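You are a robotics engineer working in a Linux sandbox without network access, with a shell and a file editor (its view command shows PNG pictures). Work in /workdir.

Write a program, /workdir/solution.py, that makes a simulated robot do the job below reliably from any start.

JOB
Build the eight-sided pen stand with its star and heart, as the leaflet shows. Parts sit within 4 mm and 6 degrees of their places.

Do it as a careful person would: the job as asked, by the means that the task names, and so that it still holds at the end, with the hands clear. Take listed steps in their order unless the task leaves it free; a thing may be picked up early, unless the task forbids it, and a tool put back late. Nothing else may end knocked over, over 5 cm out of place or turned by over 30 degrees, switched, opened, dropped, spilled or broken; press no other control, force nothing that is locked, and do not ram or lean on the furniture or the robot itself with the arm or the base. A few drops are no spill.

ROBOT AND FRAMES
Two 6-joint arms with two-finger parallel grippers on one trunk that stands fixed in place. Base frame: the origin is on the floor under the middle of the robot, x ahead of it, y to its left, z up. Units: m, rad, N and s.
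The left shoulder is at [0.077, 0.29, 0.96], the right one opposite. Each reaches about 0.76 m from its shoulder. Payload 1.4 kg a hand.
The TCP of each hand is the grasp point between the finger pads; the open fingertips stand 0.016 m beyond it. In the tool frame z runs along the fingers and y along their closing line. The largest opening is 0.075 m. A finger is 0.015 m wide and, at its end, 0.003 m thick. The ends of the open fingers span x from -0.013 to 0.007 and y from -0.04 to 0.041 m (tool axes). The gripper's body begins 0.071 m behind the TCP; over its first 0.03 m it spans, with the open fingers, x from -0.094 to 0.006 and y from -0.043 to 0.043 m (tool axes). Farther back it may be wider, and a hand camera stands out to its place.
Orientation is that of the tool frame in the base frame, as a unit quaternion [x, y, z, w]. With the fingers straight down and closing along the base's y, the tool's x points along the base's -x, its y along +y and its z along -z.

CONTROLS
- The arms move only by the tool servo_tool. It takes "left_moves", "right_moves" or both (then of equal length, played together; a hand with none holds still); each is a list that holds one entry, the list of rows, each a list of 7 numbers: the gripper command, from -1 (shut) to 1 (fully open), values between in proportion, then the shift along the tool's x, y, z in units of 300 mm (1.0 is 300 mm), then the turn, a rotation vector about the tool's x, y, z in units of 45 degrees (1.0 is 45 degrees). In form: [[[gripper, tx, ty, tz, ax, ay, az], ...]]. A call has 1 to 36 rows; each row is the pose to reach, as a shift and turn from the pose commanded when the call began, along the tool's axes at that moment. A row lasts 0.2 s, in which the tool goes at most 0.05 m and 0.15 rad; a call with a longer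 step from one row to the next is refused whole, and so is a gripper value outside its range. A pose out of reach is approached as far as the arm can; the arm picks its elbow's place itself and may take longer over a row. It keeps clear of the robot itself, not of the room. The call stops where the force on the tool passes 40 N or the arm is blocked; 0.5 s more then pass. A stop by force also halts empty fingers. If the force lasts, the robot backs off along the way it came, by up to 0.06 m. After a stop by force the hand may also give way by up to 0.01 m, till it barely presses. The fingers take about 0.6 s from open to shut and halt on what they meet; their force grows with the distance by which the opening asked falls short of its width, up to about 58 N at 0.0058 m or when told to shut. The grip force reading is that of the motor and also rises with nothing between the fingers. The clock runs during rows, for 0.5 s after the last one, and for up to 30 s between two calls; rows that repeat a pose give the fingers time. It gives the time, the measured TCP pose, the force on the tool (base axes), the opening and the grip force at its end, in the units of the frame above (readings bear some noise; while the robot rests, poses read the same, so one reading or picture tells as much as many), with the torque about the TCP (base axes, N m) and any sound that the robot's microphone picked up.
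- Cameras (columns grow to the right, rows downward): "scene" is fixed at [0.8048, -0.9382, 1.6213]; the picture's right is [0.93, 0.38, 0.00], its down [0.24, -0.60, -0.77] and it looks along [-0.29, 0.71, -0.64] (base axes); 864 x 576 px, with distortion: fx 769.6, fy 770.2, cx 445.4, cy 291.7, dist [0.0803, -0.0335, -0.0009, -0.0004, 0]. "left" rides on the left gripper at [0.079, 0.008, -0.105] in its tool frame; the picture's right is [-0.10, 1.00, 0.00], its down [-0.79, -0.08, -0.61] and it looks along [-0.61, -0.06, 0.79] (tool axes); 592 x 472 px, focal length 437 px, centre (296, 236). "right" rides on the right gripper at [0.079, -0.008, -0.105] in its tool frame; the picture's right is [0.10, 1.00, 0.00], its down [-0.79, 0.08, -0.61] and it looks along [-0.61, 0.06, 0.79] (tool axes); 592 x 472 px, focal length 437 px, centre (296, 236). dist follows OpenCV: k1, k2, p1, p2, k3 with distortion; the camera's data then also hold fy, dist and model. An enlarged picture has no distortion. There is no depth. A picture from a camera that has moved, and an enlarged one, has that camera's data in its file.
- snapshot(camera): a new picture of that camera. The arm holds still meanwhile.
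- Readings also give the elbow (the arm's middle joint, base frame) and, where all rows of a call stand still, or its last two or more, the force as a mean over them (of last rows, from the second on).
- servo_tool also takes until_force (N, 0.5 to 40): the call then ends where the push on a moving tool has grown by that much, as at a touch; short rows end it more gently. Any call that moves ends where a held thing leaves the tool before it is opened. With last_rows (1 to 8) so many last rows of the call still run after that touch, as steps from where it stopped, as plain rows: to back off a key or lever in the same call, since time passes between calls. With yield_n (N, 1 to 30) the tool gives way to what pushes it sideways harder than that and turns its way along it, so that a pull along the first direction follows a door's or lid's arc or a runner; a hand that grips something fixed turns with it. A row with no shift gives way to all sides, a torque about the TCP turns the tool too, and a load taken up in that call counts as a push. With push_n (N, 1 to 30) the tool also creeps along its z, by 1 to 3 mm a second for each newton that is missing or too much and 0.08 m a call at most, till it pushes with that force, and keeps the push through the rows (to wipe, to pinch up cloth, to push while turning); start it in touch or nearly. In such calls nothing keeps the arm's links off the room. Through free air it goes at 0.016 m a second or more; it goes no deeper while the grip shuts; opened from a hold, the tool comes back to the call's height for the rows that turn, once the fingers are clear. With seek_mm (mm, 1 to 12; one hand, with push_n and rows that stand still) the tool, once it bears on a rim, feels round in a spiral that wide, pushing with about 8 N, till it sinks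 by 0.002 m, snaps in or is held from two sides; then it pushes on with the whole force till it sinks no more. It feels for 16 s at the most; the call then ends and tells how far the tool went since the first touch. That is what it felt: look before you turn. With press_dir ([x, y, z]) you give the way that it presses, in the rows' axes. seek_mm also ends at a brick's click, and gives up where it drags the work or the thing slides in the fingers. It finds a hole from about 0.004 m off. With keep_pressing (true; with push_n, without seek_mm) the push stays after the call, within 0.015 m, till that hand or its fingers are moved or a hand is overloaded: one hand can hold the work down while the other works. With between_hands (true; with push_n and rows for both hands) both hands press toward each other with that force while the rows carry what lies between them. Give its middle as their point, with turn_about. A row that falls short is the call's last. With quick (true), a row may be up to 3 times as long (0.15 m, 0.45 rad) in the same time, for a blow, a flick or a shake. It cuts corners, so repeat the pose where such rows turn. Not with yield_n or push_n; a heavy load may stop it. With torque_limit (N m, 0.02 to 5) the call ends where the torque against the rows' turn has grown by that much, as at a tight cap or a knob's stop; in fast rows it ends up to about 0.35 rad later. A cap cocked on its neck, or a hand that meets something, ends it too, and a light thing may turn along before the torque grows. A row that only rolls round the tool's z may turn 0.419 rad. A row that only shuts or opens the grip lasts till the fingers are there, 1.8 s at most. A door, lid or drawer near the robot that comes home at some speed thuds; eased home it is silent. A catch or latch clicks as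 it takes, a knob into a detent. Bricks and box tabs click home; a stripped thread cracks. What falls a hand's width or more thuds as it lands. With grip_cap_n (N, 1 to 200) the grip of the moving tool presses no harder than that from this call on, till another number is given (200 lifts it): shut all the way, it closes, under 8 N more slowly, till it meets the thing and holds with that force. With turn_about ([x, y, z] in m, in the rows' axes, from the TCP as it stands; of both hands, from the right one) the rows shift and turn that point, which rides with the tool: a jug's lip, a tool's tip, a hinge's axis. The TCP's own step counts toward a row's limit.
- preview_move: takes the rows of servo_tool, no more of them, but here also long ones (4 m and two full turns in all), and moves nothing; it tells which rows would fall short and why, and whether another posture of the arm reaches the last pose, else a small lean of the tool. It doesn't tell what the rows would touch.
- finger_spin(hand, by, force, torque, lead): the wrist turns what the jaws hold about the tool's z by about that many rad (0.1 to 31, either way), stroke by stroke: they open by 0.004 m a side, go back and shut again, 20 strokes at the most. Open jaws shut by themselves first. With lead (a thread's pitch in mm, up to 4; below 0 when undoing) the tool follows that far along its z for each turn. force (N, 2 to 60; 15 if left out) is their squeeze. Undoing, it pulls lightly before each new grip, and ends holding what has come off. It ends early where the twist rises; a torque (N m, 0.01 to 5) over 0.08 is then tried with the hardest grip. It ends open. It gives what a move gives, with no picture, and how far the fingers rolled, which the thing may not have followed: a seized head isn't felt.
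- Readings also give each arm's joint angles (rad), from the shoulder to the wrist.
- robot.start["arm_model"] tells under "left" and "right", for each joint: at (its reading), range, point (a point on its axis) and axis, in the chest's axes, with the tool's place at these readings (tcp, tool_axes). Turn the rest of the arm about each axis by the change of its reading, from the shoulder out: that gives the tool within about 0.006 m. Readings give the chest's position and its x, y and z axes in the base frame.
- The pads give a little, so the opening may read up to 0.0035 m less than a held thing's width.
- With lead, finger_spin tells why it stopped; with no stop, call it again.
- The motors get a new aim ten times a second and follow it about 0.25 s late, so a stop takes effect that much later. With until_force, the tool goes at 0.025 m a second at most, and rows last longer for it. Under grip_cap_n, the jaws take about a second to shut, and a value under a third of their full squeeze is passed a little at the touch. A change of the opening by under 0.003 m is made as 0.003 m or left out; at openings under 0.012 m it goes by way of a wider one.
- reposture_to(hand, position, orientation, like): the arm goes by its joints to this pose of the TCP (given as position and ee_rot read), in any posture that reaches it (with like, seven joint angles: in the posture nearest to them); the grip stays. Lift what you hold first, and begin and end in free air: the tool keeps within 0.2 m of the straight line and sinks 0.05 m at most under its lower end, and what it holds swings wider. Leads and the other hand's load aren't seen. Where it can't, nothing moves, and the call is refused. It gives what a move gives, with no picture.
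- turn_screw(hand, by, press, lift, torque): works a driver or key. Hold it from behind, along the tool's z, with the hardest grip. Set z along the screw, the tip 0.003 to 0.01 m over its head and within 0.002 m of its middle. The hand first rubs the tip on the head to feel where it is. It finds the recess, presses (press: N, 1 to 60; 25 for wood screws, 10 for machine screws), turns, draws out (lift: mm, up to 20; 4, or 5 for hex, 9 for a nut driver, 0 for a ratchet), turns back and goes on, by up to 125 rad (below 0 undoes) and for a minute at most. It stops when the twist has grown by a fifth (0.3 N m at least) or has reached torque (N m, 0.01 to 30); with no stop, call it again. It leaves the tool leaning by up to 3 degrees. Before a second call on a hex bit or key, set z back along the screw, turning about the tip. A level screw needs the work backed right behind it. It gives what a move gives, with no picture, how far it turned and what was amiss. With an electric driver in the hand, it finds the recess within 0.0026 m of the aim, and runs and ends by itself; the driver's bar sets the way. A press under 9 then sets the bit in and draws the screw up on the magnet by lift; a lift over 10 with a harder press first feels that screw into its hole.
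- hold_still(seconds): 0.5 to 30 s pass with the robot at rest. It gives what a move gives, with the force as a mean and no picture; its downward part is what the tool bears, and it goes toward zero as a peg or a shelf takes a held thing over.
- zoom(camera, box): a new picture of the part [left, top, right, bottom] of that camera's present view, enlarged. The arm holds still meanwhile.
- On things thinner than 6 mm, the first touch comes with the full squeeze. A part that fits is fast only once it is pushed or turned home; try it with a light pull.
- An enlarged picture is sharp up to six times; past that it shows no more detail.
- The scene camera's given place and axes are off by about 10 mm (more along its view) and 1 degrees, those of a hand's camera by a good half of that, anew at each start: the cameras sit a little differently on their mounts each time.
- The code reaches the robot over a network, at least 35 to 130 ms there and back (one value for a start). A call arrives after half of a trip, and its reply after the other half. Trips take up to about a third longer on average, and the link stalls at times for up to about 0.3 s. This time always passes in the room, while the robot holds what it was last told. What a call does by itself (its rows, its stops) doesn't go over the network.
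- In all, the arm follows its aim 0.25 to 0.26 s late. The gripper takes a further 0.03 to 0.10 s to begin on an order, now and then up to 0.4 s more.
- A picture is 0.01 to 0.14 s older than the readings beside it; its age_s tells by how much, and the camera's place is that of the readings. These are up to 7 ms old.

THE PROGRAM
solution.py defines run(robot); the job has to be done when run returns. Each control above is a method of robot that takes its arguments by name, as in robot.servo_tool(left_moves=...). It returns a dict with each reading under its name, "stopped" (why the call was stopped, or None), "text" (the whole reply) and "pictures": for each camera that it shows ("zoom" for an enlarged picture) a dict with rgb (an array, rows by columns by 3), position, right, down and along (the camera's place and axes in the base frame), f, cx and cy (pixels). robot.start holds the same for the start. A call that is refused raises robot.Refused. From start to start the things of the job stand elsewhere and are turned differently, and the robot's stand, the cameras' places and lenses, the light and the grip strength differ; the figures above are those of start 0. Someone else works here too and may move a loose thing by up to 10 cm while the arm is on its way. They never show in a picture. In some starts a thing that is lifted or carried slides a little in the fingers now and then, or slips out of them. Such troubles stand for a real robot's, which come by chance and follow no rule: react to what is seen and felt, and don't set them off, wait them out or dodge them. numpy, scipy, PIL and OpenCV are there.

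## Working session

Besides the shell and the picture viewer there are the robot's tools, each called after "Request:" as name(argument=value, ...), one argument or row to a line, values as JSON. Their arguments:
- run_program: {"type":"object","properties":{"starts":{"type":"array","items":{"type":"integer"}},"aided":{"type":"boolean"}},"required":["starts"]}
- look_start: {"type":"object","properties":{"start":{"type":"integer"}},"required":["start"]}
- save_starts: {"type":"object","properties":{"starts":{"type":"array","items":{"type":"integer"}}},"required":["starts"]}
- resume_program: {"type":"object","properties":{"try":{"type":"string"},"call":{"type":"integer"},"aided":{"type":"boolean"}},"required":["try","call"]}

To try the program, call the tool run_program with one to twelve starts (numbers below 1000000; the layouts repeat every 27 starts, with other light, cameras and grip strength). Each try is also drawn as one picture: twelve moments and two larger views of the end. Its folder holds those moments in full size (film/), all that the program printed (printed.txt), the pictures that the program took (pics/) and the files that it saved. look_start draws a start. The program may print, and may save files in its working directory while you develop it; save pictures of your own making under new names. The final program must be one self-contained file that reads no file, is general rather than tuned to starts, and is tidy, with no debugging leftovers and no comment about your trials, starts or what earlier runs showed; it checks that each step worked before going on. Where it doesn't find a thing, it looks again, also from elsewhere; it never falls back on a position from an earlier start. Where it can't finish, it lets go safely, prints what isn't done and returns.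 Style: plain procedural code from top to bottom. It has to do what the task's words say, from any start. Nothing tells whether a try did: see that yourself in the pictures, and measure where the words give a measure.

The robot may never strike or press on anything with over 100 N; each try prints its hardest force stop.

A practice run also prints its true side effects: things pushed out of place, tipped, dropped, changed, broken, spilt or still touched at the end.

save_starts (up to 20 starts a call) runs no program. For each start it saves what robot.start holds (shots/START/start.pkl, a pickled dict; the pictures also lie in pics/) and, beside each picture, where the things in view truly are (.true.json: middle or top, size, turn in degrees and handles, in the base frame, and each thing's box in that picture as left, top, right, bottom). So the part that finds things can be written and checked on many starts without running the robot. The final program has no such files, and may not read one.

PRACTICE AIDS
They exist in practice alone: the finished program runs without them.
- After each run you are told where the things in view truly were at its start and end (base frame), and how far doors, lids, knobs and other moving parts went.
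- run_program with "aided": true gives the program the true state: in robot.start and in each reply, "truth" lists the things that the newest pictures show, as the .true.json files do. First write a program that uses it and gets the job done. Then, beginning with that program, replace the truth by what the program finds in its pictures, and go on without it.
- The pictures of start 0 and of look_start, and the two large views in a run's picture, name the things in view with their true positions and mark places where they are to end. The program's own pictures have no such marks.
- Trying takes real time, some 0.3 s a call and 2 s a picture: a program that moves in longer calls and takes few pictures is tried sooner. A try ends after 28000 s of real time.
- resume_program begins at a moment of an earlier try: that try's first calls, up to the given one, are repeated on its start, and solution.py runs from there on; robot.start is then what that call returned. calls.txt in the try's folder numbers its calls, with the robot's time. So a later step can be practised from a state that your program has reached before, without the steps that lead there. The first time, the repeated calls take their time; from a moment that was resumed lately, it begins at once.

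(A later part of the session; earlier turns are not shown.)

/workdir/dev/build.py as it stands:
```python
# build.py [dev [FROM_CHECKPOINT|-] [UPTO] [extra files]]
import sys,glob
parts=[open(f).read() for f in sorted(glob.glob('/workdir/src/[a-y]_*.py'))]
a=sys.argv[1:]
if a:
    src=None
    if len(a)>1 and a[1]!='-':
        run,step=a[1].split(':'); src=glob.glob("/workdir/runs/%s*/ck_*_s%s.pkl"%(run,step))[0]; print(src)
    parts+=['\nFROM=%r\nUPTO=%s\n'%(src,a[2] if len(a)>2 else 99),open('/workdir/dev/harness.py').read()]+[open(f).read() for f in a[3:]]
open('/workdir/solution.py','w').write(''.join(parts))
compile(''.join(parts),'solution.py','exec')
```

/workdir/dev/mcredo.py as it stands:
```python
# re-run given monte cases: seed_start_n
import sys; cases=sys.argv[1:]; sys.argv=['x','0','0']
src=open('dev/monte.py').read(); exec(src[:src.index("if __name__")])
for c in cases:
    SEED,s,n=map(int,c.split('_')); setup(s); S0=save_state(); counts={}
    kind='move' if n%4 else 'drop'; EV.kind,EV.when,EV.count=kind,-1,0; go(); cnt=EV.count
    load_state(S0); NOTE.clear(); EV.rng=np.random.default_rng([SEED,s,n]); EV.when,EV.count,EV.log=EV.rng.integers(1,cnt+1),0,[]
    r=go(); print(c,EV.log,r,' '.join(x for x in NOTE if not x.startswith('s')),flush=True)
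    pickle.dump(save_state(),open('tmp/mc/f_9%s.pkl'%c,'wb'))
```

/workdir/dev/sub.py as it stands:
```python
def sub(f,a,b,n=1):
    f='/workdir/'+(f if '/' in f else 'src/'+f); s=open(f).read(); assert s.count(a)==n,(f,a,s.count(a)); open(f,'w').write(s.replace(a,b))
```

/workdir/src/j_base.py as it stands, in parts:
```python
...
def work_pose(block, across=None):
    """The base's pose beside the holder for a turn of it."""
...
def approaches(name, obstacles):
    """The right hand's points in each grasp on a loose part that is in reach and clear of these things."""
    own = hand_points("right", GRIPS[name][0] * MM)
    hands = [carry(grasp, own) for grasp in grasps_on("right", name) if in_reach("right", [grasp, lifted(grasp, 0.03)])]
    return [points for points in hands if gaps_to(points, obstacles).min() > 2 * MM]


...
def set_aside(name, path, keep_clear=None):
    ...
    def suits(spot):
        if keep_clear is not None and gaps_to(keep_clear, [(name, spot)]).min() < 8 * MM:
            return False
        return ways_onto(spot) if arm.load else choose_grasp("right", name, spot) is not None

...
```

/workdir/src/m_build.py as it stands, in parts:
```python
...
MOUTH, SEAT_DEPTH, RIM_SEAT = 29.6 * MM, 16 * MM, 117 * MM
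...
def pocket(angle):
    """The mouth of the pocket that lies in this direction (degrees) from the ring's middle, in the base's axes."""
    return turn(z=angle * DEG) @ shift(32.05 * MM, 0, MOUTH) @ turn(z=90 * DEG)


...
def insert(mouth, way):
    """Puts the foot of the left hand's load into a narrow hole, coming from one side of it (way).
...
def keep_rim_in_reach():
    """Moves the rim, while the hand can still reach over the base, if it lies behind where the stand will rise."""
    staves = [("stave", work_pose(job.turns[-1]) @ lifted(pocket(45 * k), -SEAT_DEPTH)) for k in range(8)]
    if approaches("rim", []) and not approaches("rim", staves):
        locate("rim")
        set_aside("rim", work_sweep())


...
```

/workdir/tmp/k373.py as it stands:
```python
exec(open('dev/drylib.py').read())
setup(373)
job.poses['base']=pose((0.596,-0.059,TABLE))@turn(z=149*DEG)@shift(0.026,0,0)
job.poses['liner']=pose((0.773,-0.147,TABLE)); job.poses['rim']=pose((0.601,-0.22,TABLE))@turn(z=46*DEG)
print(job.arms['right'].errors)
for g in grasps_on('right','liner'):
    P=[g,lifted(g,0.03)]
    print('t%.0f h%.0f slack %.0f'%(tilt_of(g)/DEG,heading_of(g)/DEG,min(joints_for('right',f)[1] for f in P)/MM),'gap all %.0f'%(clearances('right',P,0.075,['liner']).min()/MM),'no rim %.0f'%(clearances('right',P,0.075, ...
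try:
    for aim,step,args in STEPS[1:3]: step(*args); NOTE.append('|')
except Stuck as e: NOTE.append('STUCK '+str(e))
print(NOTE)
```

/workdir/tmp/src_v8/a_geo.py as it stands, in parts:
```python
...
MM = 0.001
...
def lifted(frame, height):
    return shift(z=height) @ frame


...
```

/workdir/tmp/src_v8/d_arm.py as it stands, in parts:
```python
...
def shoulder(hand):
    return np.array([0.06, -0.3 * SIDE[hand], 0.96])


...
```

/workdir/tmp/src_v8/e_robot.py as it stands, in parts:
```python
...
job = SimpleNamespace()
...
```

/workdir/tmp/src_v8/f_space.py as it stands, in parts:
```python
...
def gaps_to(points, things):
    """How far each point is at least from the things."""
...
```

```bash
cd /workdir && grep -n "^MOUTH\|^RIM_SEAT\|^SEAT_DEPTH\|MOUTH =\|MOUTH," src/*.py | head; python3 - <<'EOF'
import sys; sys.path.insert(0,'dev')
from sub import sub
sub('m_build.py','''    staves = [("stave", work_pose(job.turns[-1]) @ lifted(pocket(45 * k), -SEAT_DEPTH)) for k in range(8)]
    if approaches("rim", []) and not approaches("rim", staves):
''','''    base = work_pose(job.turns[-1])
    stand = [("base", base), ("liner", lifted(base, MOUTH))]
    stand += [("stave", base @ lifted(pocket(45 * k), -SEAT_DEPTH)) for k in range(8)]
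    behind = (job.poses["rim"] - base)[:2, 3] @ (base[:3, 3] - shoulder("right"))[:2] > 0
    if behind and approaches("rim", []) and not approaches("rim", stand):
''')
sub('j_base.py','gaps_to(keep_clear, [(name, spot)]).min() < 8 * MM','gaps_to(keep_clear, [(name, spot)]).min() < 15 * MM')
EOF
python3 tmp/k373.py | tail -1
OMP_NUM_THREADS=1 python3 dev/mcredo.py 1_345_3 1_346_2 1_346_3 1_346_6 1_346_9 1_373_3
```

```text
src/m_build.py:5:MOUTH, SEAT_DEPTH, RIM_SEAT = 29.6 * MM, 16 * MM, 117 * MM
src/m_build.py:249:         ("put on the liner", fit_ring, ("liner", 0, MOUTH, 12)),
['|', 'ASIDE', 'ASIDE', 'rim:45/-4', '->0.70,-0.22', '[liner t70 s7 g4]', '[liner t70 s7 g4]', 'line:70/0', '->0.59,-0.19', 'line:45/0', '|']
1_345_3 [('base', 582)] None ASIDE rim:50/-3(c5) ->0.62,0.07 base:35/-15 ASIDE rim:50/-31(c5) ->0.65,-0.13 line:65/0 rim:45/-19
1_346_2 [('liner', 748)] None ASIDE rim:45/12 ->0.61,-0.22 base:50/45 ASIDE ASIDE rim:50/-5 ->0.70,-0.16 [liner t70 s7 g4] [liner t70 s7 g4] line:70/0 ->0.64,-0.23 line:45/0 rim:45/-10
1_346_3 [('liner', 755)] None ASIDE rim:45/12 ->0.61,-0.22 base:50/45 ASIDE ASIDE rim:45/-12 ->0.55,-0.19 [liner t70 s7 g4] [liner t70 s7 g4] line:70/0 ->0.68,-0.22 line:45/0 ASIDE rim:45/-17 ->0.61,-0.22 rim:45/-12
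1_346_6 [('liner', 759)] None ASIDE rim:45/12 ->0.61,-0.22 base:50/45 ASIDE ASIDE rim:45/-5 ->0.70,-0.19 [liner t70 s7 g4] [liner t70 s7 g4] line:70/0 ->0.62,-0.25 line:45/0 rim:45/-7
1_346_9 [('liner', 757)] None ASIDE rim:45/12 ->0.61,-0.22 base:50/45 ASIDE ASIDE rim:45/-5 ->0.70,-0.19 [liner t70 s7 g4] [liner t70 s7 g4] line:70/0 ->0.62,-0.25 line:45/0 rim:45/-7
1_373_3 [('liner', 726)] None ASIDE rim:45/12 ->0.61,-0.22 base:50/45 ASIDE ASIDE rim:45/-12 ->0.55,-0.17 [liner t65 s15 g3] [liner t65 s15 g3] line:65/0 ->0.67,-0.19 line:45/0 ASIDE rim:45/-18 ->0.61,-0.22 rim:45/-12
```

```bash
cd /workdir && export OMP_NUM_THREADS=1; python3 dev/dry.py $(seq 0 19) > tmp/dry_v9.txt 2>&1 & python3 dev/dry.py 344 345 346 373 401 402 403 404 > tmp/dry_v9b.txt 2>&1; wait; diff <(sed 's/ [0-9]*s$//' tmp/dry_v7.txt) <(sed 's/ [0-9]*s$//' tmp/dry_v9.txt) && echo nominal-same; cut -c1-170 tmp/dry_v9b.txt; rm tmp/mc/*; (python3 dev/monte.py 20 2 $(seq 0 13) > tmp/mcB1.txt 2>&1 & python3 dev/monte.py 20 2 $(seq 14 19) 344 345 346 373 401 402 403 404 > tmp/mcB2.txt 2>&1; wait; cat tmp/mcB?.txt | grep -c OK; cat tmp/mcB?.txt | grep -v " OK ")
```

```text
nominal-same
344 y-10 ASIDE rim:45/13 ->0.58,0.11 base:35/0|[liner t70 s8 g4] ASIDE [liner t70 s8 g4] [liner t70 s8 g4] line:70/0 ->0.65,-0.11 line:45/0|s1:35/-11|s2:35/-17|s1:45/21e 
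345 y-0 base:35/-15|line:65/0|s1:35/-23|s2:35/-28|ASIDE rim:50/3 ->0.65,-0.13 s2:35/-66 s4:35/-19|s7:35/-37|s1:35/20 s0:35/-17|s3:35/-33|s7:35/68 s5:35/-26|s6:35/-32|rim:
346 y10 ASIDE rim:45/12 ->0.61,-0.22 base:50/45|line:50/0|s1:45/-3|s2:45/-9|s2:45/31e s4:45/2|s7:45/-15|s2:45/-61e(c13) s0:45/2|s3:45/-14|s7:45/-13 s1:35/28 s5:50/-4|s6:5
373 y10 ASIDE rim:45/12 ->0.61,-0.22 base:50/45|line:50/0|s1:45/-3|s2:45/-9|s2:45/34e s4:45/2|s7:45/-15|s2:45/-61e(c13) s0:45/2|s3:45/-14|s7:45/-13 s1:35/28 s5:50/-4|s6:5
401 y-30 base:35/-15|line:55/0|s1:40/-7|s2:35/-13|s1:45/-71(c14) s4:40/-1|s7:35/-20|s1:35/18 s0:40/-1|s3:35/-18|s4:35/69 s5:45/-8|s6:45/-14|rim:45/-21|star:35/-27|hear:70
402 y-10 base:35/0|line:50/0|s1:35/-7|s2:35/-13|s2:35/-65 s4:35/-1|s7:35/-20|s1:35/21 s0:35/-1|s3:35/-18|s7:35/69 s5:40/-8|s6:40/-14|rim:45/15|star:35/-27|hear:70/-23|| [
403 y-30 ASIDE line:50/0 ->0.71,-0.25 base:55/-30|line:50/0|s1:35/5|s2:35/-1|s2:35/-65 s4:35/12|s7:35/-8|s1:35/22 s0:35/11|s3:35/-7|s7:35/69 s5:40/6|s6:40/-1|rim:45/-10|s
404 y-30 ASIDE rim:45/36 ->0.64,-0.23 base:35/-15|line:45/0|s1:48/1|s2:48/-4|s1:45/-66(c13) s4:48/7|s7:48/-10|s1:35/24 s0:48/7|s3:48/-9|s7:35/71 s5:55/2|s6:55/-4|rim:45/-
Still running in the background as job /tmp/bash_jobs.1000/0c492f27f968 (pid 25776).
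```

```bash
cd /workdir && cat tmp/mcB?.txt | grep -c " OK "; cat tmp/mcB?.txt | grep -v " OK "; python3 dev/mcshow.py tmp/mc/f_2_*.pkl
```

```text
550
4 1 move [('liner', 761)] FAIL 2 there is no place in reach for the liner aside 3 7s
4 17 move [('liner', 800)] FAIL 2 there is no place in reach for the liner aside 3 6s
6 5 move [('rim', 738)] FAIL 11 there is no place in reach for the rim aside 3 21s
6 15 move [('rim', 743)] FAIL 11 there is no place in reach for the rim aside 3 20s
7 9 move [('liner', 770)] FAIL 2 there is no place in reach for the liner aside 2 15s
7 13 move [('liner', 765)] FAIL 2 there is no place in reach for the liner aside 2 15s
9 3 move [('rim', 733)] FAIL 11 there is no place in reach for the rim aside 3 11s
9 18 move [('rim', 762)] FAIL 11 there is no place in reach for the rim aside 3 11s
18 5 move [('liner', 779)] FAIL 2 there is no place in reach for the liner aside 2 14s
344 1 move [('rim', 635)] FAIL 7 there is no place in reach for the rim aside 4 21s
2_18_5.pkl [('liner', []), ('rim', ['now', 'no_other', 'no_base', 'none'])]
2_344_1.pkl [('rim', ['no_base', 'none'])]
2_4_1.pkl [('liner', ['no_base', 'none']), ('rim', ['now', 'no_other', 'no_base', 'none'])]
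2_4_17.pkl [('liner', []), ('rim', ['now', 'no_other', 'no_base', 'none'])]
2_6_15.pkl [('rim', [])]
2_6_5.pkl [('rim', [])]
2_7_13.pkl [('liner', []), ('rim', ['now', 'no_other', 'no_base', 'none'])]
2_7_9.pkl [('liner', []), ('rim', ['now', 'no_other', 'no_base', 'none'])]
2_9_18.pkl [('rim', [])]
2_9_3.pkl [('rim', [])]
```

View /workdir/tmp/m.png

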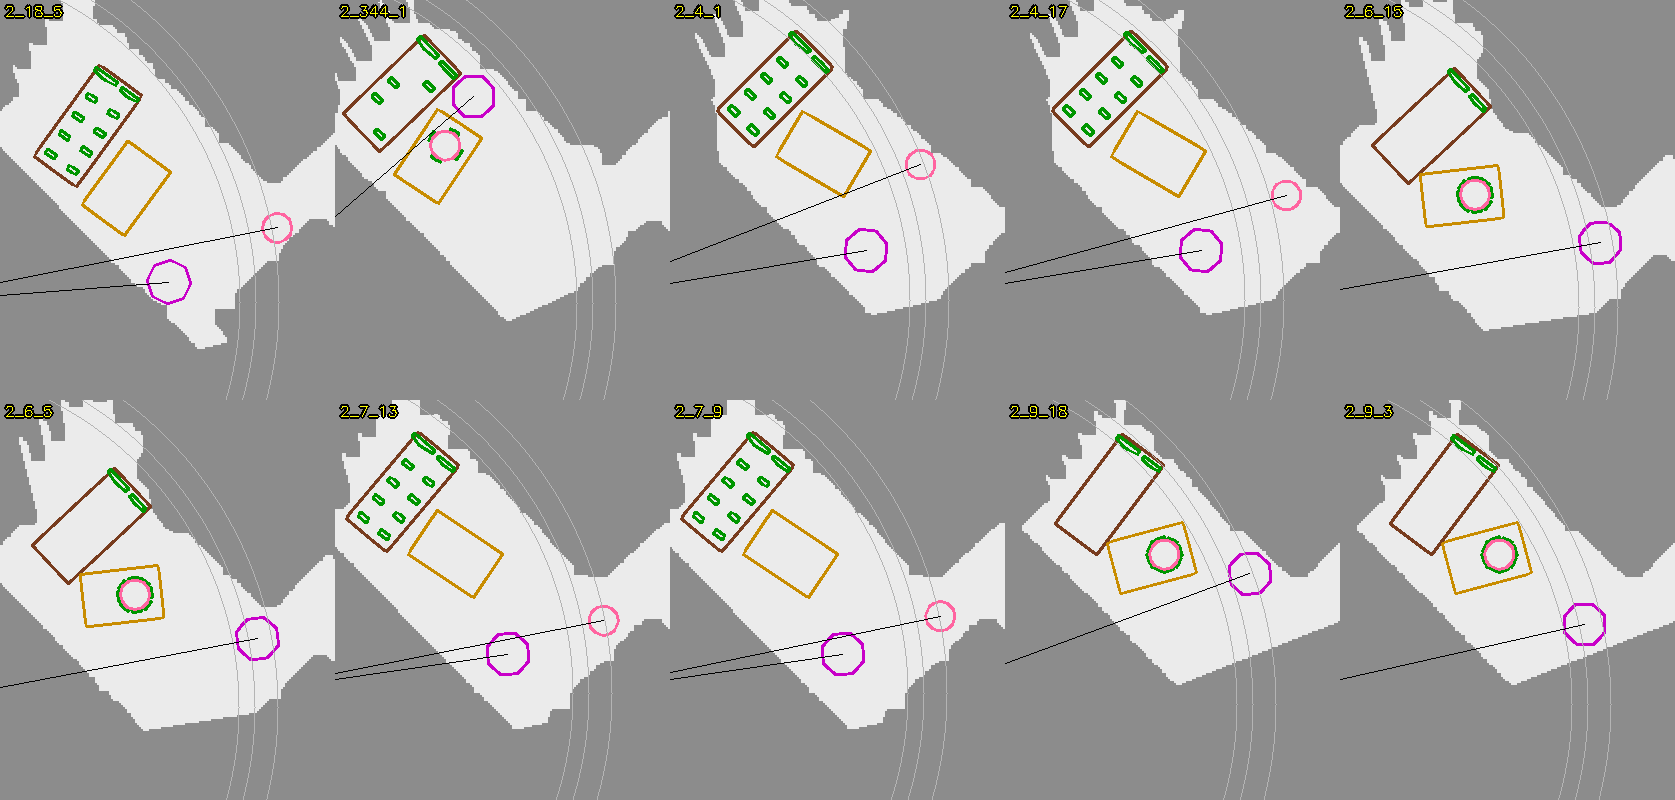

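```bash
cd /workdir && python3 dev/build.py && cp solution.py final_v9.py && diff final_v8.py final_v9.py; awk 'length($0)>135' solution.py | wc -l; python3 -m pyflakes solution.py 2>&1 | head
```

```text
1376,1377c1376,1391
< def set_aside(name, path):
<     """Puts a loose part on a free spot, away from these poses of the base and from the hand that slides it."""
---
> def approaches(name, obstacles):
>     """The right hand's points in each grasp on a loose part that is in reach and clear of these things."""
>     own = hand_points("right", GRIPS[name][0] * MM)
>     hands = [carry(grasp, own) for grasp in grasps_on("right", name) if in_reach("right", [grasp, lifted(grasp, 0.03)])]
>     return [points for points in hands if gaps_to(points, obstacles).min() > 2 * MM]
> 
> 
> def make_way(name):
>     """Sets the other loose part aside if it lies where the right hand has to be to take this one."""
>     hands = approaches(name, things_of(standing(*loose_parts())))
>     if hands and not approaches(name, things_of(standing(name))):
>         set_aside("rim" if name == "liner" else "liner", [job.poses["base"]], hands[0])
> 
> 
> def set_aside(name, path, keep_clear=None):
>     """Puts a loose part on a free spot, away from these poses of the base, the hand that slides it and any points to keep clear."""
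1378a1393,1394
>     if not arm.load and keep_clear is None:
>         make_way(name)
1389a1406,1407
>         if keep_clear is not None and gaps_to(keep_clear, [(name, spot)]).min() < 15 * MM:
>             return False
1907a1926,1936
> def keep_rim_in_reach():
>     """Moves the rim, while the hand can still reach over the base, if it lies behind where the stand will rise."""
>     base = work_pose(job.turns[-1])
>     stand = [("base", base), ("liner", lifted(base, MOUTH))]
>     stand += [("stave", base @ lifted(pocket(45 * k), -SEAT_DEPTH)) for k in range(8)]
>     behind = (job.poses["rim"] - base)[:2, 3] @ (base[:3, 3] - shoulder("right"))[:2] > 0
>     if behind and approaches("rim", []) and not approaches("rim", stand):
>         locate("rim")
>         set_aside("rim", work_sweep())
> 
> 
1921a1951,1952
>     if name == "liner":
>         keep_rim_in_reach()
0
python3.13: No module named pyflakes
```

Request:
run_program(
  starts=[373,383,384,385,386,387,388,389,390,391,392,393],
)

```text
start 373: the program ran to its end; ended at 1014 s after 621 calls; force stops 0; side effects: none; picture: runs/085_start373/film.png
truly, at the start (base frame, m): pen stand base middle [0.627, -0.002, 0.76], turned -147.0 degrees; card liner middle [0.7, -0.202, 0.776], turned 149.0 degrees; eight-sided rim middle [0.492, -0.115, 0.749], turned 84.0 degrees; card star middle [0.501, 0.127, 0.814], turned -43.0 degrees; card heart middle [0.544, 0.085, 0.784], turned -43.0 degrees; plain stave middle [0.374, -0.013, 0.803], turned -43.0 degrees; green stave middle [0.406, 0.021, 0.803], turned -43.0 degrees; plain stave middle [0.445, -0.016, 0.803], turned -43.0 degrees; green stave middle [0.414, -0.05, 0.803], turned -43.0 degrees; plain stave middle [0.477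, 0.017, 0.803], turned -43.0 degrees; green stave middle [0.437, 0.054, 0.803], turned -43.0 degrees; plain stave middle [0.469, 0.088, 0.803], turned -43.0 degrees; green stave middle [0.508, 0.051, 0.803], turned -43.0 degrees; stave holder middle [0.455, 0.034, 0.75], turned -43.0 degrees
truly, at the end (base frame, m): pen stand base middle [0.563, -0.066, 0.76], turned 15.0 degrees; card liner middle [0.588, -0.06, 0.806], turned 31.0 degrees; eight-sided rim middle [0.589, -0.059, 0.866], turned 60.0 degrees; card star middle [0.507, -0.057, 0.822], turned 15.0 degrees; card heart middle [0.519, -0.103, 0.792], turned 14.0 degrees; plain stave middle [0.617, -0.052, 0.811], turned -75.0 degrees; green stave middle [0.604, -0.034, 0.811], turned -29.0 degrees; plain stave middle [0.597, -0.09, 0.811], turned -165.0 degrees; green stave middle [0.614, -0.075, 0.811], turned -120.0 degrees; plain stave middle [0.58, -0.029, 0.811], turned -165.0 degrees; green stave middle [0.573, -0.087, 0.811], turned -29.0 degrees; plain stave middle [0.558, -0.068, 0.811], turned -75.0 degrees; green stave middle [0.561, -0.044, 0.811], turned -120.0 degrees; stave holder middle [0.453, 0.035, 0.75], turned -43.0 degrees; pen stand leaflet middle [0.732, 0.182, 0.873], turned -45.0 degrees
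Trouble: the right arm was stopped: stopped in row 22 (right hand): the arm was blocked; the commanded pose is now the measured one
The pen stand is built.

start 383: the program ran to its end; ended at 908 s after 614 calls; force stops 0; side effects: none; picture: runs/085_start383/film.png
truly, at the start (base frame, m): pen stand base middle [0.626, -0.047, 0.76], turned -36.0 degrees; card liner middle [0.659, -0.221, 0.776], turned 112.0 degrees; eight-sided rim middle [0.532, -0.141, 0.749], turned -144.0 degrees; card star middle [0.505, 0.106, 0.814], turned -46.0 degrees; card heart middle [0.546, 0.062, 0.784], turned -46.0 degrees; plain stave middle [0.372, -0.028, 0.803], turned -46.0 degrees; green stave middle [0.405, 0.004, 0.803], turned -46.0 degrees; plain stave middle [0.443, -0.034, 0.803], turned -46.0 degrees; green stave middle [0.41, -0.066, 0.803], turned -46.0 degrees; plain stave middle [0.476, -0.002, 0.803], turned -46.0 degrees; green stave middle [0.438, 0.037, 0.803], turned -46.0 degrees; plain stave middle [0.471, 0.069, 0.803], turned -46.0 degrees; green stave middle [0.509, 0.03, 0.803], turned -46.0 degrees; stave holder middle [0.455, 0.015, 0.75], turned -46.0 degrees
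truly, at the end (base frame, m): pen stand base middle [0.512, -0.123, 0.76], turned 8.0 degrees; card liner middle [0.538, -0.12, 0.806], turned 86.0 degrees; eight-sided rim middle [0.539, -0.12, 0.866], turned -127.0 degrees; card star middle [0.457, -0.107, 0.822], turned 8.0 degrees; card heart middle [0.464, -0.154, 0.792], turned 7.0 degrees; plain stave middle [0.542, -0.151, 0.811], turned -172.0 degrees; green stave middle [0.556, -0.096, 0.811], turned -37.0 degrees; plain stave middle [0.568, -0.116, 0.811], turned -82.0 degrees; green stave middle [0.562, -0.138, 0.811], turned -127.0 degrees; plain stave middle [0.508, -0.124, 0.811], turned -82.0 degrees; green stave middle [0.519, -0.145, 0.811], turned -37.0 degrees; plain stave middle [0.534, -0.09, 0.811], turned -172.0 degrees; green stave middle [0.513, -0.102, 0.811], turned -127.0 degrees; stave holder middle [0.451, 0.018, 0.75], turned -46.0 degrees
The pen stand is built.

start 384: the program ran to its end; ended at 835 s after 536 calls; force stops 0; side effects: none; picture: runs/085_start384/film.png
truly, at the start (base frame, m): pen stand base middle [0.562, -0.216, 0.76], turned 131.0 degrees; card liner middle [0.61, -0.093, 0.776], turned -158.0 degrees; eight-sided rim middle [0.743, -0.221, 0.749], turned 50.0 degrees; card star middle [0.515, 0.139, 0.814], turned -47.0 degrees; card heart middle [0.555, 0.094, 0.784], turned -47.0 degrees; plain stave middle [0.38, 0.007, 0.803], turned -47.0 degrees; green stave middle [0.413, 0.038, 0.803], turned -47.0 degrees; plain stave middle [0.45, -0.001, 0.803], turned -47.0 degrees; green stave middle [0.417, -0.033, 0.803], turned -47.0 degrees; plain stave middle [0.484, 0.031, 0.803], turned -47.0 degrees; green stave middle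 [0.447, 0.07, 0.803], turned -47.0 degrees; plain stave middle [0.48, 0.101, 0.803], turned -47.0 degrees; green stave middle [0.517, 0.062, 0.803], turned -47.0 degrees; stave holder middle [0.463, 0.048, 0.75], turned -47.0 degrees
truly, at the end (base frame, m): pen stand base middle [0.524, -0.092, 0.76], turned 12.0 degrees; card liner middle [0.55, -0.086, 0.806], turned 71.0 degrees; eight-sided rim middle [0.55, -0.086, 0.866], turned 58.0 degrees; card star middle [0.469, -0.079, 0.822], turned 11.0 degrees; card heart middle [0.479, -0.126, 0.792], turned 11.0 degrees; plain stave middle [0.58, -0.079, 0.811], turned -77.0 degrees; green stave middle [0.567, -0.06, 0.811], turned -32.0 degrees; plain stave middle [0.557, -0.117, 0.811], turned -168.0 degrees; green stave middle [0.576, -0.103, 0.811], turned -123.0 degrees; plain stave middle [0.543, -0.055, 0.811], turned -167.0 degrees; green stave middle [0.534, -0.112, 0.811], turned -33.0 degrees; plain stave middle [0.52, -0.092, 0.811], turned -78.0 degrees; green stave middle [0.523, -0.069, 0.811], turned -123.0 degrees; stave holder middle [0.461, 0.051, 0.75], turned -47.0 degrees
The pen stand is built.

start 385: the program ran to its end; ended at 856 s after 508 calls; force stops 0; side effects: none; picture: runs/085_start385/film.png
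truly, at the start (base frame, m): pen stand base middle [0.517, -0.01, 0.76], turned -145.0 degrees; card liner middle [0.762, -0.132, 0.776], turned 11.0 degrees; eight-sided rim middle [0.626, -0.208, 0.749], turned 92.0 degrees; card star middle [0.456, 0.212, 0.814], turned -40.0 degrees; card heart middle [0.501, 0.173, 0.784], turned -40.0 degrees; plain stave middle [0.338, 0.065, 0.803], turned -40.0 degrees; green stave middle [0.367, 0.1, 0.803], turned -40.0 degrees; plain stave middle [0.408, 0.066, 0.803], turned -40.0 degrees; green stave middle [0.379, 0.03, 0.803], turned -40.0 degrees; plain stave middle [0.438, 0.101, 0.803], turned -40.0 degrees; green stave middle [0.396, 0.136, 0.803], turned -40.0 degrees; plain stave middle [0.425, 0.171, 0.803], turned -40.0 degrees; green stave middle [0.467, 0.137, 0.803], turned -40.0 degrees; stave holder middle [0.415, 0.116, 0.75], turned -40.0 degrees; pen stand leaflet middle [0.727, 0.164, 0.873], turned -48.0 degrees
truly, at the end (base frame, m): pen stand base middle [0.494, -0.021, 0.76], turned 10.0 degrees; card liner middle [0.519, -0.017, 0.806], turned -103.0 degrees; eight-sided rim middle [0.52, -0.018, 0.866], turned 100.0 degrees; card star middle [0.439, -0.006, 0.822], turned 10.0 degrees; card heart middle [0.447, -0.053, 0.792], turned 9.0 degrees; plain stave middle [0.549, -0.012, 0.811], turned -80.0 degrees; green stave middle [0.538, 0.008, 0.811], turned -35.0 degrees; plain stave middle [0.525, -0.048, 0.811], turned -170.0 degrees; green stave middle [0.544, -0.034, 0.811], turned -125.0 degrees; plain stave middle [0.514, 0.014, 0.811], turned -170.0 degrees; green stave middle [0.502, -0.043, 0.811], turned -35.0 degrees; plain stave middle [0.489, -0.022, 0.811], turned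 -80.0 degrees; green stave middle [0.494, 0.001, 0.811], turned -125.0 degrees; stave holder middle [0.414, 0.117, 0.75], turned -40.0 degrees; pen stand leaflet middle [0.727, 0.164, 0.873], turned -48.0 degrees
The pen stand is built.

start 386: the program ran to its end; ended at 874 s after 556 calls; force stops 0; side effects: none; picture: runs/085_start386/film.png
truly, at the start (base frame, m): pen stand base middle [0.579, -0.061, 0.76], turned 48.0 degrees; card liner middle [0.737, -0.282, 0.776], turned -29.0 degrees; eight-sided rim middle [0.697, -0.127, 0.749], turned -52.0 degrees; card star middle [0.455, 0.109, 0.814], turned -44.0 degrees; card heart middle [0.497, 0.067, 0.784], turned -44.0 degrees; plain stave middle [0.326, -0.029, 0.803], turned -44.0 degrees; green stave middle [0.358, 0.004, 0.803], turned -44.0 degrees; plain stave middle [0.397, -0.033, 0.803], turned -44.0 degrees; green stave middle [0.365, -0.067, 0.803], turned -44.0 degrees; plain stave middle [0.429, 0.0, 0.803], turned -44.0 degrees; green stave middle [0.39, 0.037, 0.803], turned -44.0 degrees; plain stave middle [0.422, 0.07, 0.803], turned -44.0 degrees; green stave middle [0.461, 0.033, 0.803], turned -44.0 degrees; stave holder middle [0.408, 0.017, 0.75], turned -44.0 degrees; pen stand leaflet middle [0.743, 0.07, 0.873], turned -49.0 degrees
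truly, at the end (base frame, m): pen stand base middle [0.497, -0.099, 0.76], turned 8.0 degrees; card liner middle [0.523, -0.096, 0.806], turned -45.0 degrees; eight-sided rim middle [0.522, -0.096, 0.866], turned -83.0 degrees; card star middle [0.442, -0.079, 0.822], turned 8.0 degrees; card heart middle [0.449, -0.13, 0.792], turned 7.0 degrees; plain stave middle [0.527, -0.126, 0.811], turned -171.0 degrees; green stave middle [0.541, -0.071, 0.811], turned -37.0 degrees; plain stave middle [0.554, -0.091, 0.811], turned -82.0 degrees; green stave middle [0.547, -0.114, 0.811], turned -126.0 degrees; plain stave middle [0.491, -0.1, 0.811], turned -82.0 degrees; green stave middle [0.504, -0.121, 0.811], turned -37.0 degrees; plain stave middle [0.519, -0.065, 0.811], turned -172.0 degrees; green stave middle [0.499, -0.077, 0.811], turned -127.0 degrees; stave holder middle [0.406, 0.018, 0.75], turned -44.0 degrees
The pen stand is built.

start 387: the program ran to its end; ended at 891 s after 546 calls; force stops 0; side effects: none; picture: runs/085_start387/film.png
truly, at the start (base frame, m): pen stand base middle [0.637, 0.027, 0.76], turned 40.0 degrees; card liner middle [0.511, -0.076, 0.776], turned 21.0 degrees; eight-sided rim middle [0.734, -0.084, 0.749], turned 47.0 degrees; card star middle [0.525, 0.209, 0.814], turned -37.0 degrees; card heart middle [0.571, 0.172, 0.784], turned -37.0 degrees; plain stave middle [0.414, 0.056, 0.803], turned -37.0 degrees; green stave middle [0.441, 0.093, 0.803], turned -37.0 degrees; plain stave middle [0.484, 0.061, 0.803], turned -37.0 degrees; green stave middle [0.457, 0.024, 0.803], turned -37.0 degrees; plain stave middle [0.512, 0.097, 0.803], turned -37.0 degrees; green stave middle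 [0.469, 0.13, 0.803], turned -37.0 degrees; plain stave middle [0.496, 0.167, 0.803], turned -37.0 degrees; green stave middle [0.54, 0.134, 0.803], turned -37.0 degrees; stave holder middle [0.489, 0.112, 0.75], turned -37.0 degrees
truly, at the end (base frame, m): pen stand base middle [0.57, -0.015, 0.76], turned 20.0 degrees; card liner middle [0.595, -0.007, 0.806], turned -20.0 degrees; eight-sided rim middle [0.596, -0.006, 0.866], turned 19.0 degrees; card star middle [0.515, -0.013, 0.822], turned 20.0 degrees; card heart middle [0.53, -0.055, 0.792], turned 19.0 degrees; plain stave middle [0.605, -0.036, 0.811], turned -160.0 degrees; green stave middle [0.608, 0.021, 0.811], turned -25.0 degrees; plain stave middle [0.623, 0.004, 0.811], turned -70.0 degrees; green stave middle [0.622, -0.02, 0.811], turned -115.0 degrees; plain stave middle [0.566, -0.017, 0.811], turned -70.0 degrees; green stave middle [0.582, -0.035, 0.811], turned -25.0 degrees; plain stave middle [0.584, 0.022, 0.811], turned -161.0 degrees; green stave middle [0.567, 0.007, 0.811], turned -116.0 degrees; stave holder middle [0.487, 0.112, 0.75], turned -37.0 degrees
The pen stand is built.

start 388: the program ran to its end; ended at 851 s after 551 calls; force stops 0; side effects: none; picture: runs/085_start388/film.png
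truly, at the start (base frame, m): pen stand base middle [0.603, 0.008, 0.76], turned 174.0 degrees; card liner middle [0.493, -0.129, 0.776], turned -15.0 degrees; eight-sided rim middle [0.661, -0.198, 0.749], turned 102.0 degrees; card star middle [0.515, 0.225, 0.814], turned -45.0 degrees; card heart middle [0.556, 0.181, 0.784], turned -45.0 degrees; plain stave middle [0.384, 0.089, 0.803], turned -45.0 degrees; green stave middle [0.416, 0.121, 0.803], turned -45.0 degrees; plain stave middle [0.454, 0.083, 0.803], turned -45.0 degrees; green stave middle [0.422, 0.051, 0.803], turned -45.0 degrees; plain stave middle [0.487, 0.116, 0.803], turned -45.0 degrees; green stave middle [0.448, 0.154, 0.803], turned -45.0 degrees; plain stave middle [0.481, 0.187, 0.803], turned -45.0 degrees; green stave middle [0.519, 0.149, 0.803], turned -45.0 degrees; stave holder middle [0.466, 0.133, 0.75], turned -45.0 degrees
truly, at the end (base frame, m): pen stand base middle [0.521, -0.005, 0.76], turned 15.0 degrees; card liner middle [0.547, 0.002, 0.806], turned -137.0 degrees; eight-sided rim middle [0.547, 0.002, 0.866], turned 105.0 degrees; card star middle [0.466, 0.004, 0.822], turned 15.0 degrees; card heart middle [0.478, -0.042, 0.792], turned 15.0 degrees; plain stave middle [0.577, 0.011, 0.811], turned -74.0 degrees; green stave middle [0.562, 0.03, 0.811], turned -29.0 degrees; plain stave middle [0.555, -0.028, 0.811], turned -165.0 degrees; green stave middle [0.574, -0.014, 0.811], turned -120.0 degrees; plain stave middle [0.538, 0.032, 0.811], turned -165.0 degrees; green stave middle [0.531, -0.025, 0.811], turned -30.0 degrees; plain stave middle [0.516, -0.006, 0.811], turned -75.0 degrees; green stave middle [0.519, 0.018, 0.811], turned -120.0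 degrees; stave holder middle [0.464, 0.135, 0.75], turned -45.0 degrees; pen stand leaflet middle [0.734, 0.182, 0.873], turned -45.0 degrees
The pen stand is built.

start 389: the program ran to its end; ended at 857 s after 541 calls; force stops 0; side effects: none; picture: runs/085_start389/film.png
truly, at the start (base frame, m): pen stand base middle [0.605, -0.089, 0.76], turned -48.0 degrees; card liner middle [0.557, -0.192, 0.776], turned -28.0 degrees; eight-sided rim middle [0.685, -0.311, 0.749], turned 63.0 degrees; card star middle [0.5, 0.095, 0.814], turned -43.0 degrees; card heart middle [0.542, 0.053, 0.784], turned -43.0 degrees; plain stave middle [0.373, -0.046, 0.803], turned -43.0 degrees; green stave middle [0.405, -0.012, 0.803], turned -43.0 degrees; plain stave middle [0.444, -0.049, 0.803], turned -43.0 degrees; green stave middle [0.413, -0.083, 0.803], turned -43.0 degrees; plain stave middle [0.475, -0.015, 0.803], turned -43.0 degrees; green stave middle [0.436, 0.022, 0.803], turned -43.0 degrees; plain stave middle [0.467, 0.055, 0.803], turned -43.0 degrees; green stave middle [0.507, 0.019, 0.803], turned -43.0 degrees; stave holder middle [0.454, 0.001, 0.75], turned -43.0 degrees
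truly, at the end (base frame, m): pen stand base middle [0.532, -0.13, 0.76], turned 8.0 degrees; card liner middle [0.557, -0.126, 0.806], turned -49.0 degrees; eight-sided rim middle [0.558, -0.125, 0.866], turned 53.0 degrees; card star middle [0.477, -0.114, 0.822], turned 8.0 degrees; card heart middle [0.484, -0.161, 0.792], turned 7.0 degrees; plain stave middle [0.562, -0.157, 0.811], turned -172.0 degrees; green stave middle [0.575, -0.102, 0.811], turned -36.0 degrees; plain stave middle [0.587, -0.121, 0.811], turned -82.0 degrees; green stave middle [0.583, -0.144, 0.811], turned -127.0 degrees; plain stave middle [0.526, -0.131, 0.811], turned -81.0 degrees; green stave middle [0.539, -0.151, 0.811], turned -36.0 degrees; plain stave middle [0.553, -0.095, 0.811], turned -171.0 degrees; green stave middle [0.533, -0.108, 0.811], turned -127.0 degrees; stave holder middle [0.45, 0.004, 0.75], turned -43.0 degrees
The pen stand is built.

start 390: the program ran to its end; ended at 936 s after 558 calls; force stops 0; side effects: none; picture: runs/085_start390/film.png
truly, at the start (base frame, m): pen stand base middle [0.467, -0.109, 0.76], turned -135.0 degrees; card liner middle [0.583, -0.016, 0.776], turned 145.0 degrees; eight-sided rim middle [0.723, -0.273, 0.749], turned -109.0 degrees; card star middle [0.45, 0.111, 0.814], turned -42.0 degrees; card heart middle [0.493, 0.069, 0.784], turned -42.0 degrees; plain stave middle [0.325, -0.032, 0.803], turned -42.0 degrees; green stave middle [0.356, 0.003, 0.803], turned -42.0 degrees; plain stave middle [0.396, -0.033, 0.803], turned -42.0 degrees; green stave middle [0.365, -0.068, 0.803], turned -42.0 degrees; plain stave middle [0.427, 0.001, 0.803], turned -42.0 degrees; green stave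 middle [0.387, 0.037, 0.803], turned -42.0 degrees; plain stave middle [0.418, 0.071, 0.803], turned -42.0 degrees; green stave middle [0.458, 0.035, 0.803], turned -42.0 degrees; stave holder middle [0.405, 0.017, 0.75], turned -42.0 degrees; pen stand leaflet middle [0.723, 0.098, 0.873], turned -50.0 degrees
truly, at the end (base frame, m): pen stand base middle [0.514, -0.078, 0.76], turned 12.0 degrees; card liner middle [0.539, -0.073, 0.806], turned 4.0 degrees; eight-sided rim middle [0.539, -0.073, 0.866], turned -78.0 degrees; card star middle [0.458, -0.063, 0.822], turned 12.0 degrees; card heart middle [0.469, -0.113, 0.792], turned 11.0 degrees; plain stave middle [0.569, -0.067, 0.811], turned -77.0 degrees; green stave middle [0.557, -0.048, 0.811], turned -32.0 degrees; plain stave middle [0.546, -0.103, 0.811], turned -168.0 degrees; green stave middle [0.565, -0.089, 0.811], turned -123.0 degrees; plain stave middle [0.533, -0.042, 0.811], turned -167.0 degrees; green stave middle [0.523, -0.1, 0.811], turned -33.0 degrees; plain stave middle [0.509, -0.08, 0.811], turned -78.0 degrees; green stave middle [0.513, -0.056, 0.811], turned -123.0 degrees; stave holder middle [0.404, 0.018, 0.75], turned -42.0 degrees
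The pen stand is built.

start 391: the program ran to its end; ended at 858 s after 518 calls; force stops 0; side effects: none; picture: runs/085_start391/film.png
truly, at the start (base frame, m): pen stand base middle [0.579, -0.052, 0.76], turned -151.0 degrees; card liner middle [0.43, -0.108, 0.776], turned 67.0 degrees; eight-sided rim middle [0.675, -0.249, 0.749], turned 118.0 degrees; card star middle [0.448, 0.126, 0.814], turned -41.0 degrees; card heart middle [0.492, 0.085, 0.784], turned -41.0 degrees; plain stave middle [0.326, -0.018, 0.803], turned -41.0 degrees; green stave middle [0.357, 0.016, 0.803], turned -41.0 degrees; plain stave middle [0.397, -0.019, 0.803], turned -41.0 degrees; green stave middle [0.367, -0.054, 0.803], turned -41.0 degrees; plain stave middle [0.427, 0.015, 0.803], turned -41.0 degrees; green stave middle [0.387, 0.051, 0.803], turned -41.0 degrees; plain stave middle [0.417, 0.086, 0.803], turned -41.0 degrees; green stave middle [0.458, 0.05, 0.803], turned -41.0 degrees; stave holder middle [0.405, 0.031, 0.75], turned -41.0 degrees; pen stand leaflet middle [0.717, 0.109, 0.873], turned -46.0 degrees
truly, at the end (base frame, m): pen stand base middle [0.497, -0.088, 0.76], turned 10.0 degrees; card liner middle [0.522, -0.084, 0.806], turned -65.0 degrees; eight-sided rim middle [0.523, -0.083, 0.866], turned 144.0 degrees; card star middle [0.441, -0.073, 0.822], turned 10.0 degrees; card heart middle [0.449, -0.118, 0.792], turned 9.0 degrees; plain stave middle [0.552, -0.078, 0.811], turned -80.0 degrees; green stave middle [0.54, -0.059, 0.811], turned -35.0 degrees; plain stave middle [0.528, -0.114, 0.811], turned -170.0 degrees; green stave middle [0.548, -0.101, 0.811], turned -125.0 degrees; plain stave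 middle [0.517, -0.052, 0.811], turned -170.0 degrees; green stave middle [0.504, -0.109, 0.811], turned -35.0 degrees; plain stave middle [0.492, -0.089, 0.811], turned -80.0 degrees; green stave middle [0.497, -0.066, 0.811], turned -126.0 degrees; stave holder middle [0.404, 0.033, 0.75], turned -41.0 degrees
The pen stand is built.

start 392: the program ran to its end; ended at 810 s after 541 calls; force stops 0; side effects: none; picture: runs/085_start392/film.png
truly, at the start (base frame, m): pen stand base middle [0.595, -0.086, 0.76], turned 99.0 degrees; card liner middle [0.55, -0.28, 0.776], turned 51.0 degrees; eight-sided rim middle [0.689, -0.273, 0.749], turned 88.0 degrees; card star middle [0.485, 0.162, 0.814], turned -36.0 degrees; card heart middle [0.533, 0.125, 0.784], turned -36.0 degrees; plain stave middle [0.376, 0.008, 0.803], turned -36.0 degrees; green stave middle [0.403, 0.046, 0.803], turned -36.0 degrees; plain stave middle [0.447, 0.014, 0.803], turned -36.0 degrees; green stave middle [0.42, -0.024, 0.803], turned -36.0 degrees; plain stave middle [0.474, 0.051, 0.803], turned -36.0 degrees; green stave middle [0.431, 0.083, 0.803], turned -36.0 degrees; plain stave middle [0.458, 0.12, 0.803], turned -36.0 degrees; green stave middle [0.501, 0.088, 0.803], turned -36.0 degrees; stave holder middle [0.451, 0.064, 0.75], turned -36.0 degrees
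truly, at the end (base frame, m): pen stand base middle [0.539, -0.065, 0.76], turned 9.0 degrees; card liner middle [0.564, -0.061, 0.806], turned -53.0 degrees; eight-sided rim middle [0.564, -0.061, 0.866], turned 98.0 degrees; card star middle [0.484, -0.049, 0.822], turned 9.0 degrees; card heart middle [0.491, -0.098, 0.792], turned 9.0 degrees; plain stave middle [0.594, -0.057, 0.811], turned -81.0 degrees; green stave middle [0.583, -0.037, 0.811], turned -36.0 degrees; plain stave middle [0.569, -0.092, 0.811], turned -171.0 degrees; green stave middle [0.59, -0.08, 0.811], turned -126.0 degrees; plain stave middle [0.56, -0.03, 0.811], turned -171.0 degrees; green stave middle [0.546, -0.086, 0.811], turned -36.0 degrees; plain stave middle [0.534, -0.066, 0.811], turned -81.0 degrees; green stave middle [0.539, -0.042, 0.811], turned -126.0 degrees; stave holder middle [0.45, 0.065, 0.75], turned -36.0 degrees; pen stand leaflet middle [0.734, 0.111, 0.873], turned -45.0 degrees
Trouble: the liner is not where it was
The pen stand is built.

start 393: the program ran to its end; ended at 845 s after 522 calls; force stops 0; side effects: none; picture: runs/085_start393/film.png
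truly, at the start (base frame, m): pen stand base middle [0.694, -0.094, 0.76], turned -36.0 degrees; card liner middle [0.67, -0.232, 0.776], turned -125.0 degrees; eight-sided rim middle [0.549, -0.133, 0.749], turned -31.0 degrees; card star middle [0.506, 0.165, 0.814], turned -40.0 degrees; card heart middle [0.55, 0.124, 0.784], turned -40.0 degrees; plain stave middle [0.386, 0.019, 0.803], turned -40.0 degrees; green stave middle [0.416, 0.054, 0.803], turned -40.0 degrees; plain stave middle [0.457, 0.019, 0.803], turned -40.0 degrees; green stave middle [0.427, -0.016, 0.803], turned -40.0 degrees; plain stave middle [0.486, 0.054, 0.803], turned -40.0 degrees; green stave middle [0.445, 0.089, 0.803], turned -40.0 degrees; plain stave middle [0.475, 0.124, 0.803], turned -40.0 degrees; green stave middle [0.516, 0.089, 0.803], turned -40.0 degrees; stave holder middle [0.464, 0.069, 0.75], turned -40.0 degrees; pen stand leaflet middle [0.769, 0.147, 0.873], turned -45.0 degrees
truly, at the end (base frame, m): pen stand base middle [0.54, -0.065, 0.76], turned 11.0 degrees; card liner middle [0.565, -0.06, 0.806], turned -141.0 degrees; eight-sided rim middle [0.566, -0.06, 0.866], turned -34.0 degrees; card star middle [0.485, -0.052, 0.822], turned 11.0 degrees; card heart middle [0.494, -0.099, 0.792], turned 11.0 degrees; plain stave middle [0.571, -0.09, 0.811], turned -168.0 degrees; green stave middle [0.582, -0.034, 0.811], turned -33.0 degrees; plain stave middle [0.595, -0.054, 0.811], turned -78.0 degrees; green stave middle [0.591, -0.077, 0.811], turned -123.0 degrees; plain stave middle [0.535, -0.066, 0.811], turned -78.0 degrees; green stave middle [0.548, -0.086, 0.811], turned -34.0 degrees; plain stave middle [0.559, -0.029, 0.811], turned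 -169.0 degrees; green stave middle [0.54, -0.043, 0.811], turned -123.0 degrees; stave holder middle [0.462, 0.071, 0.75], turned -41.0 degrees
The pen stand is built.
```

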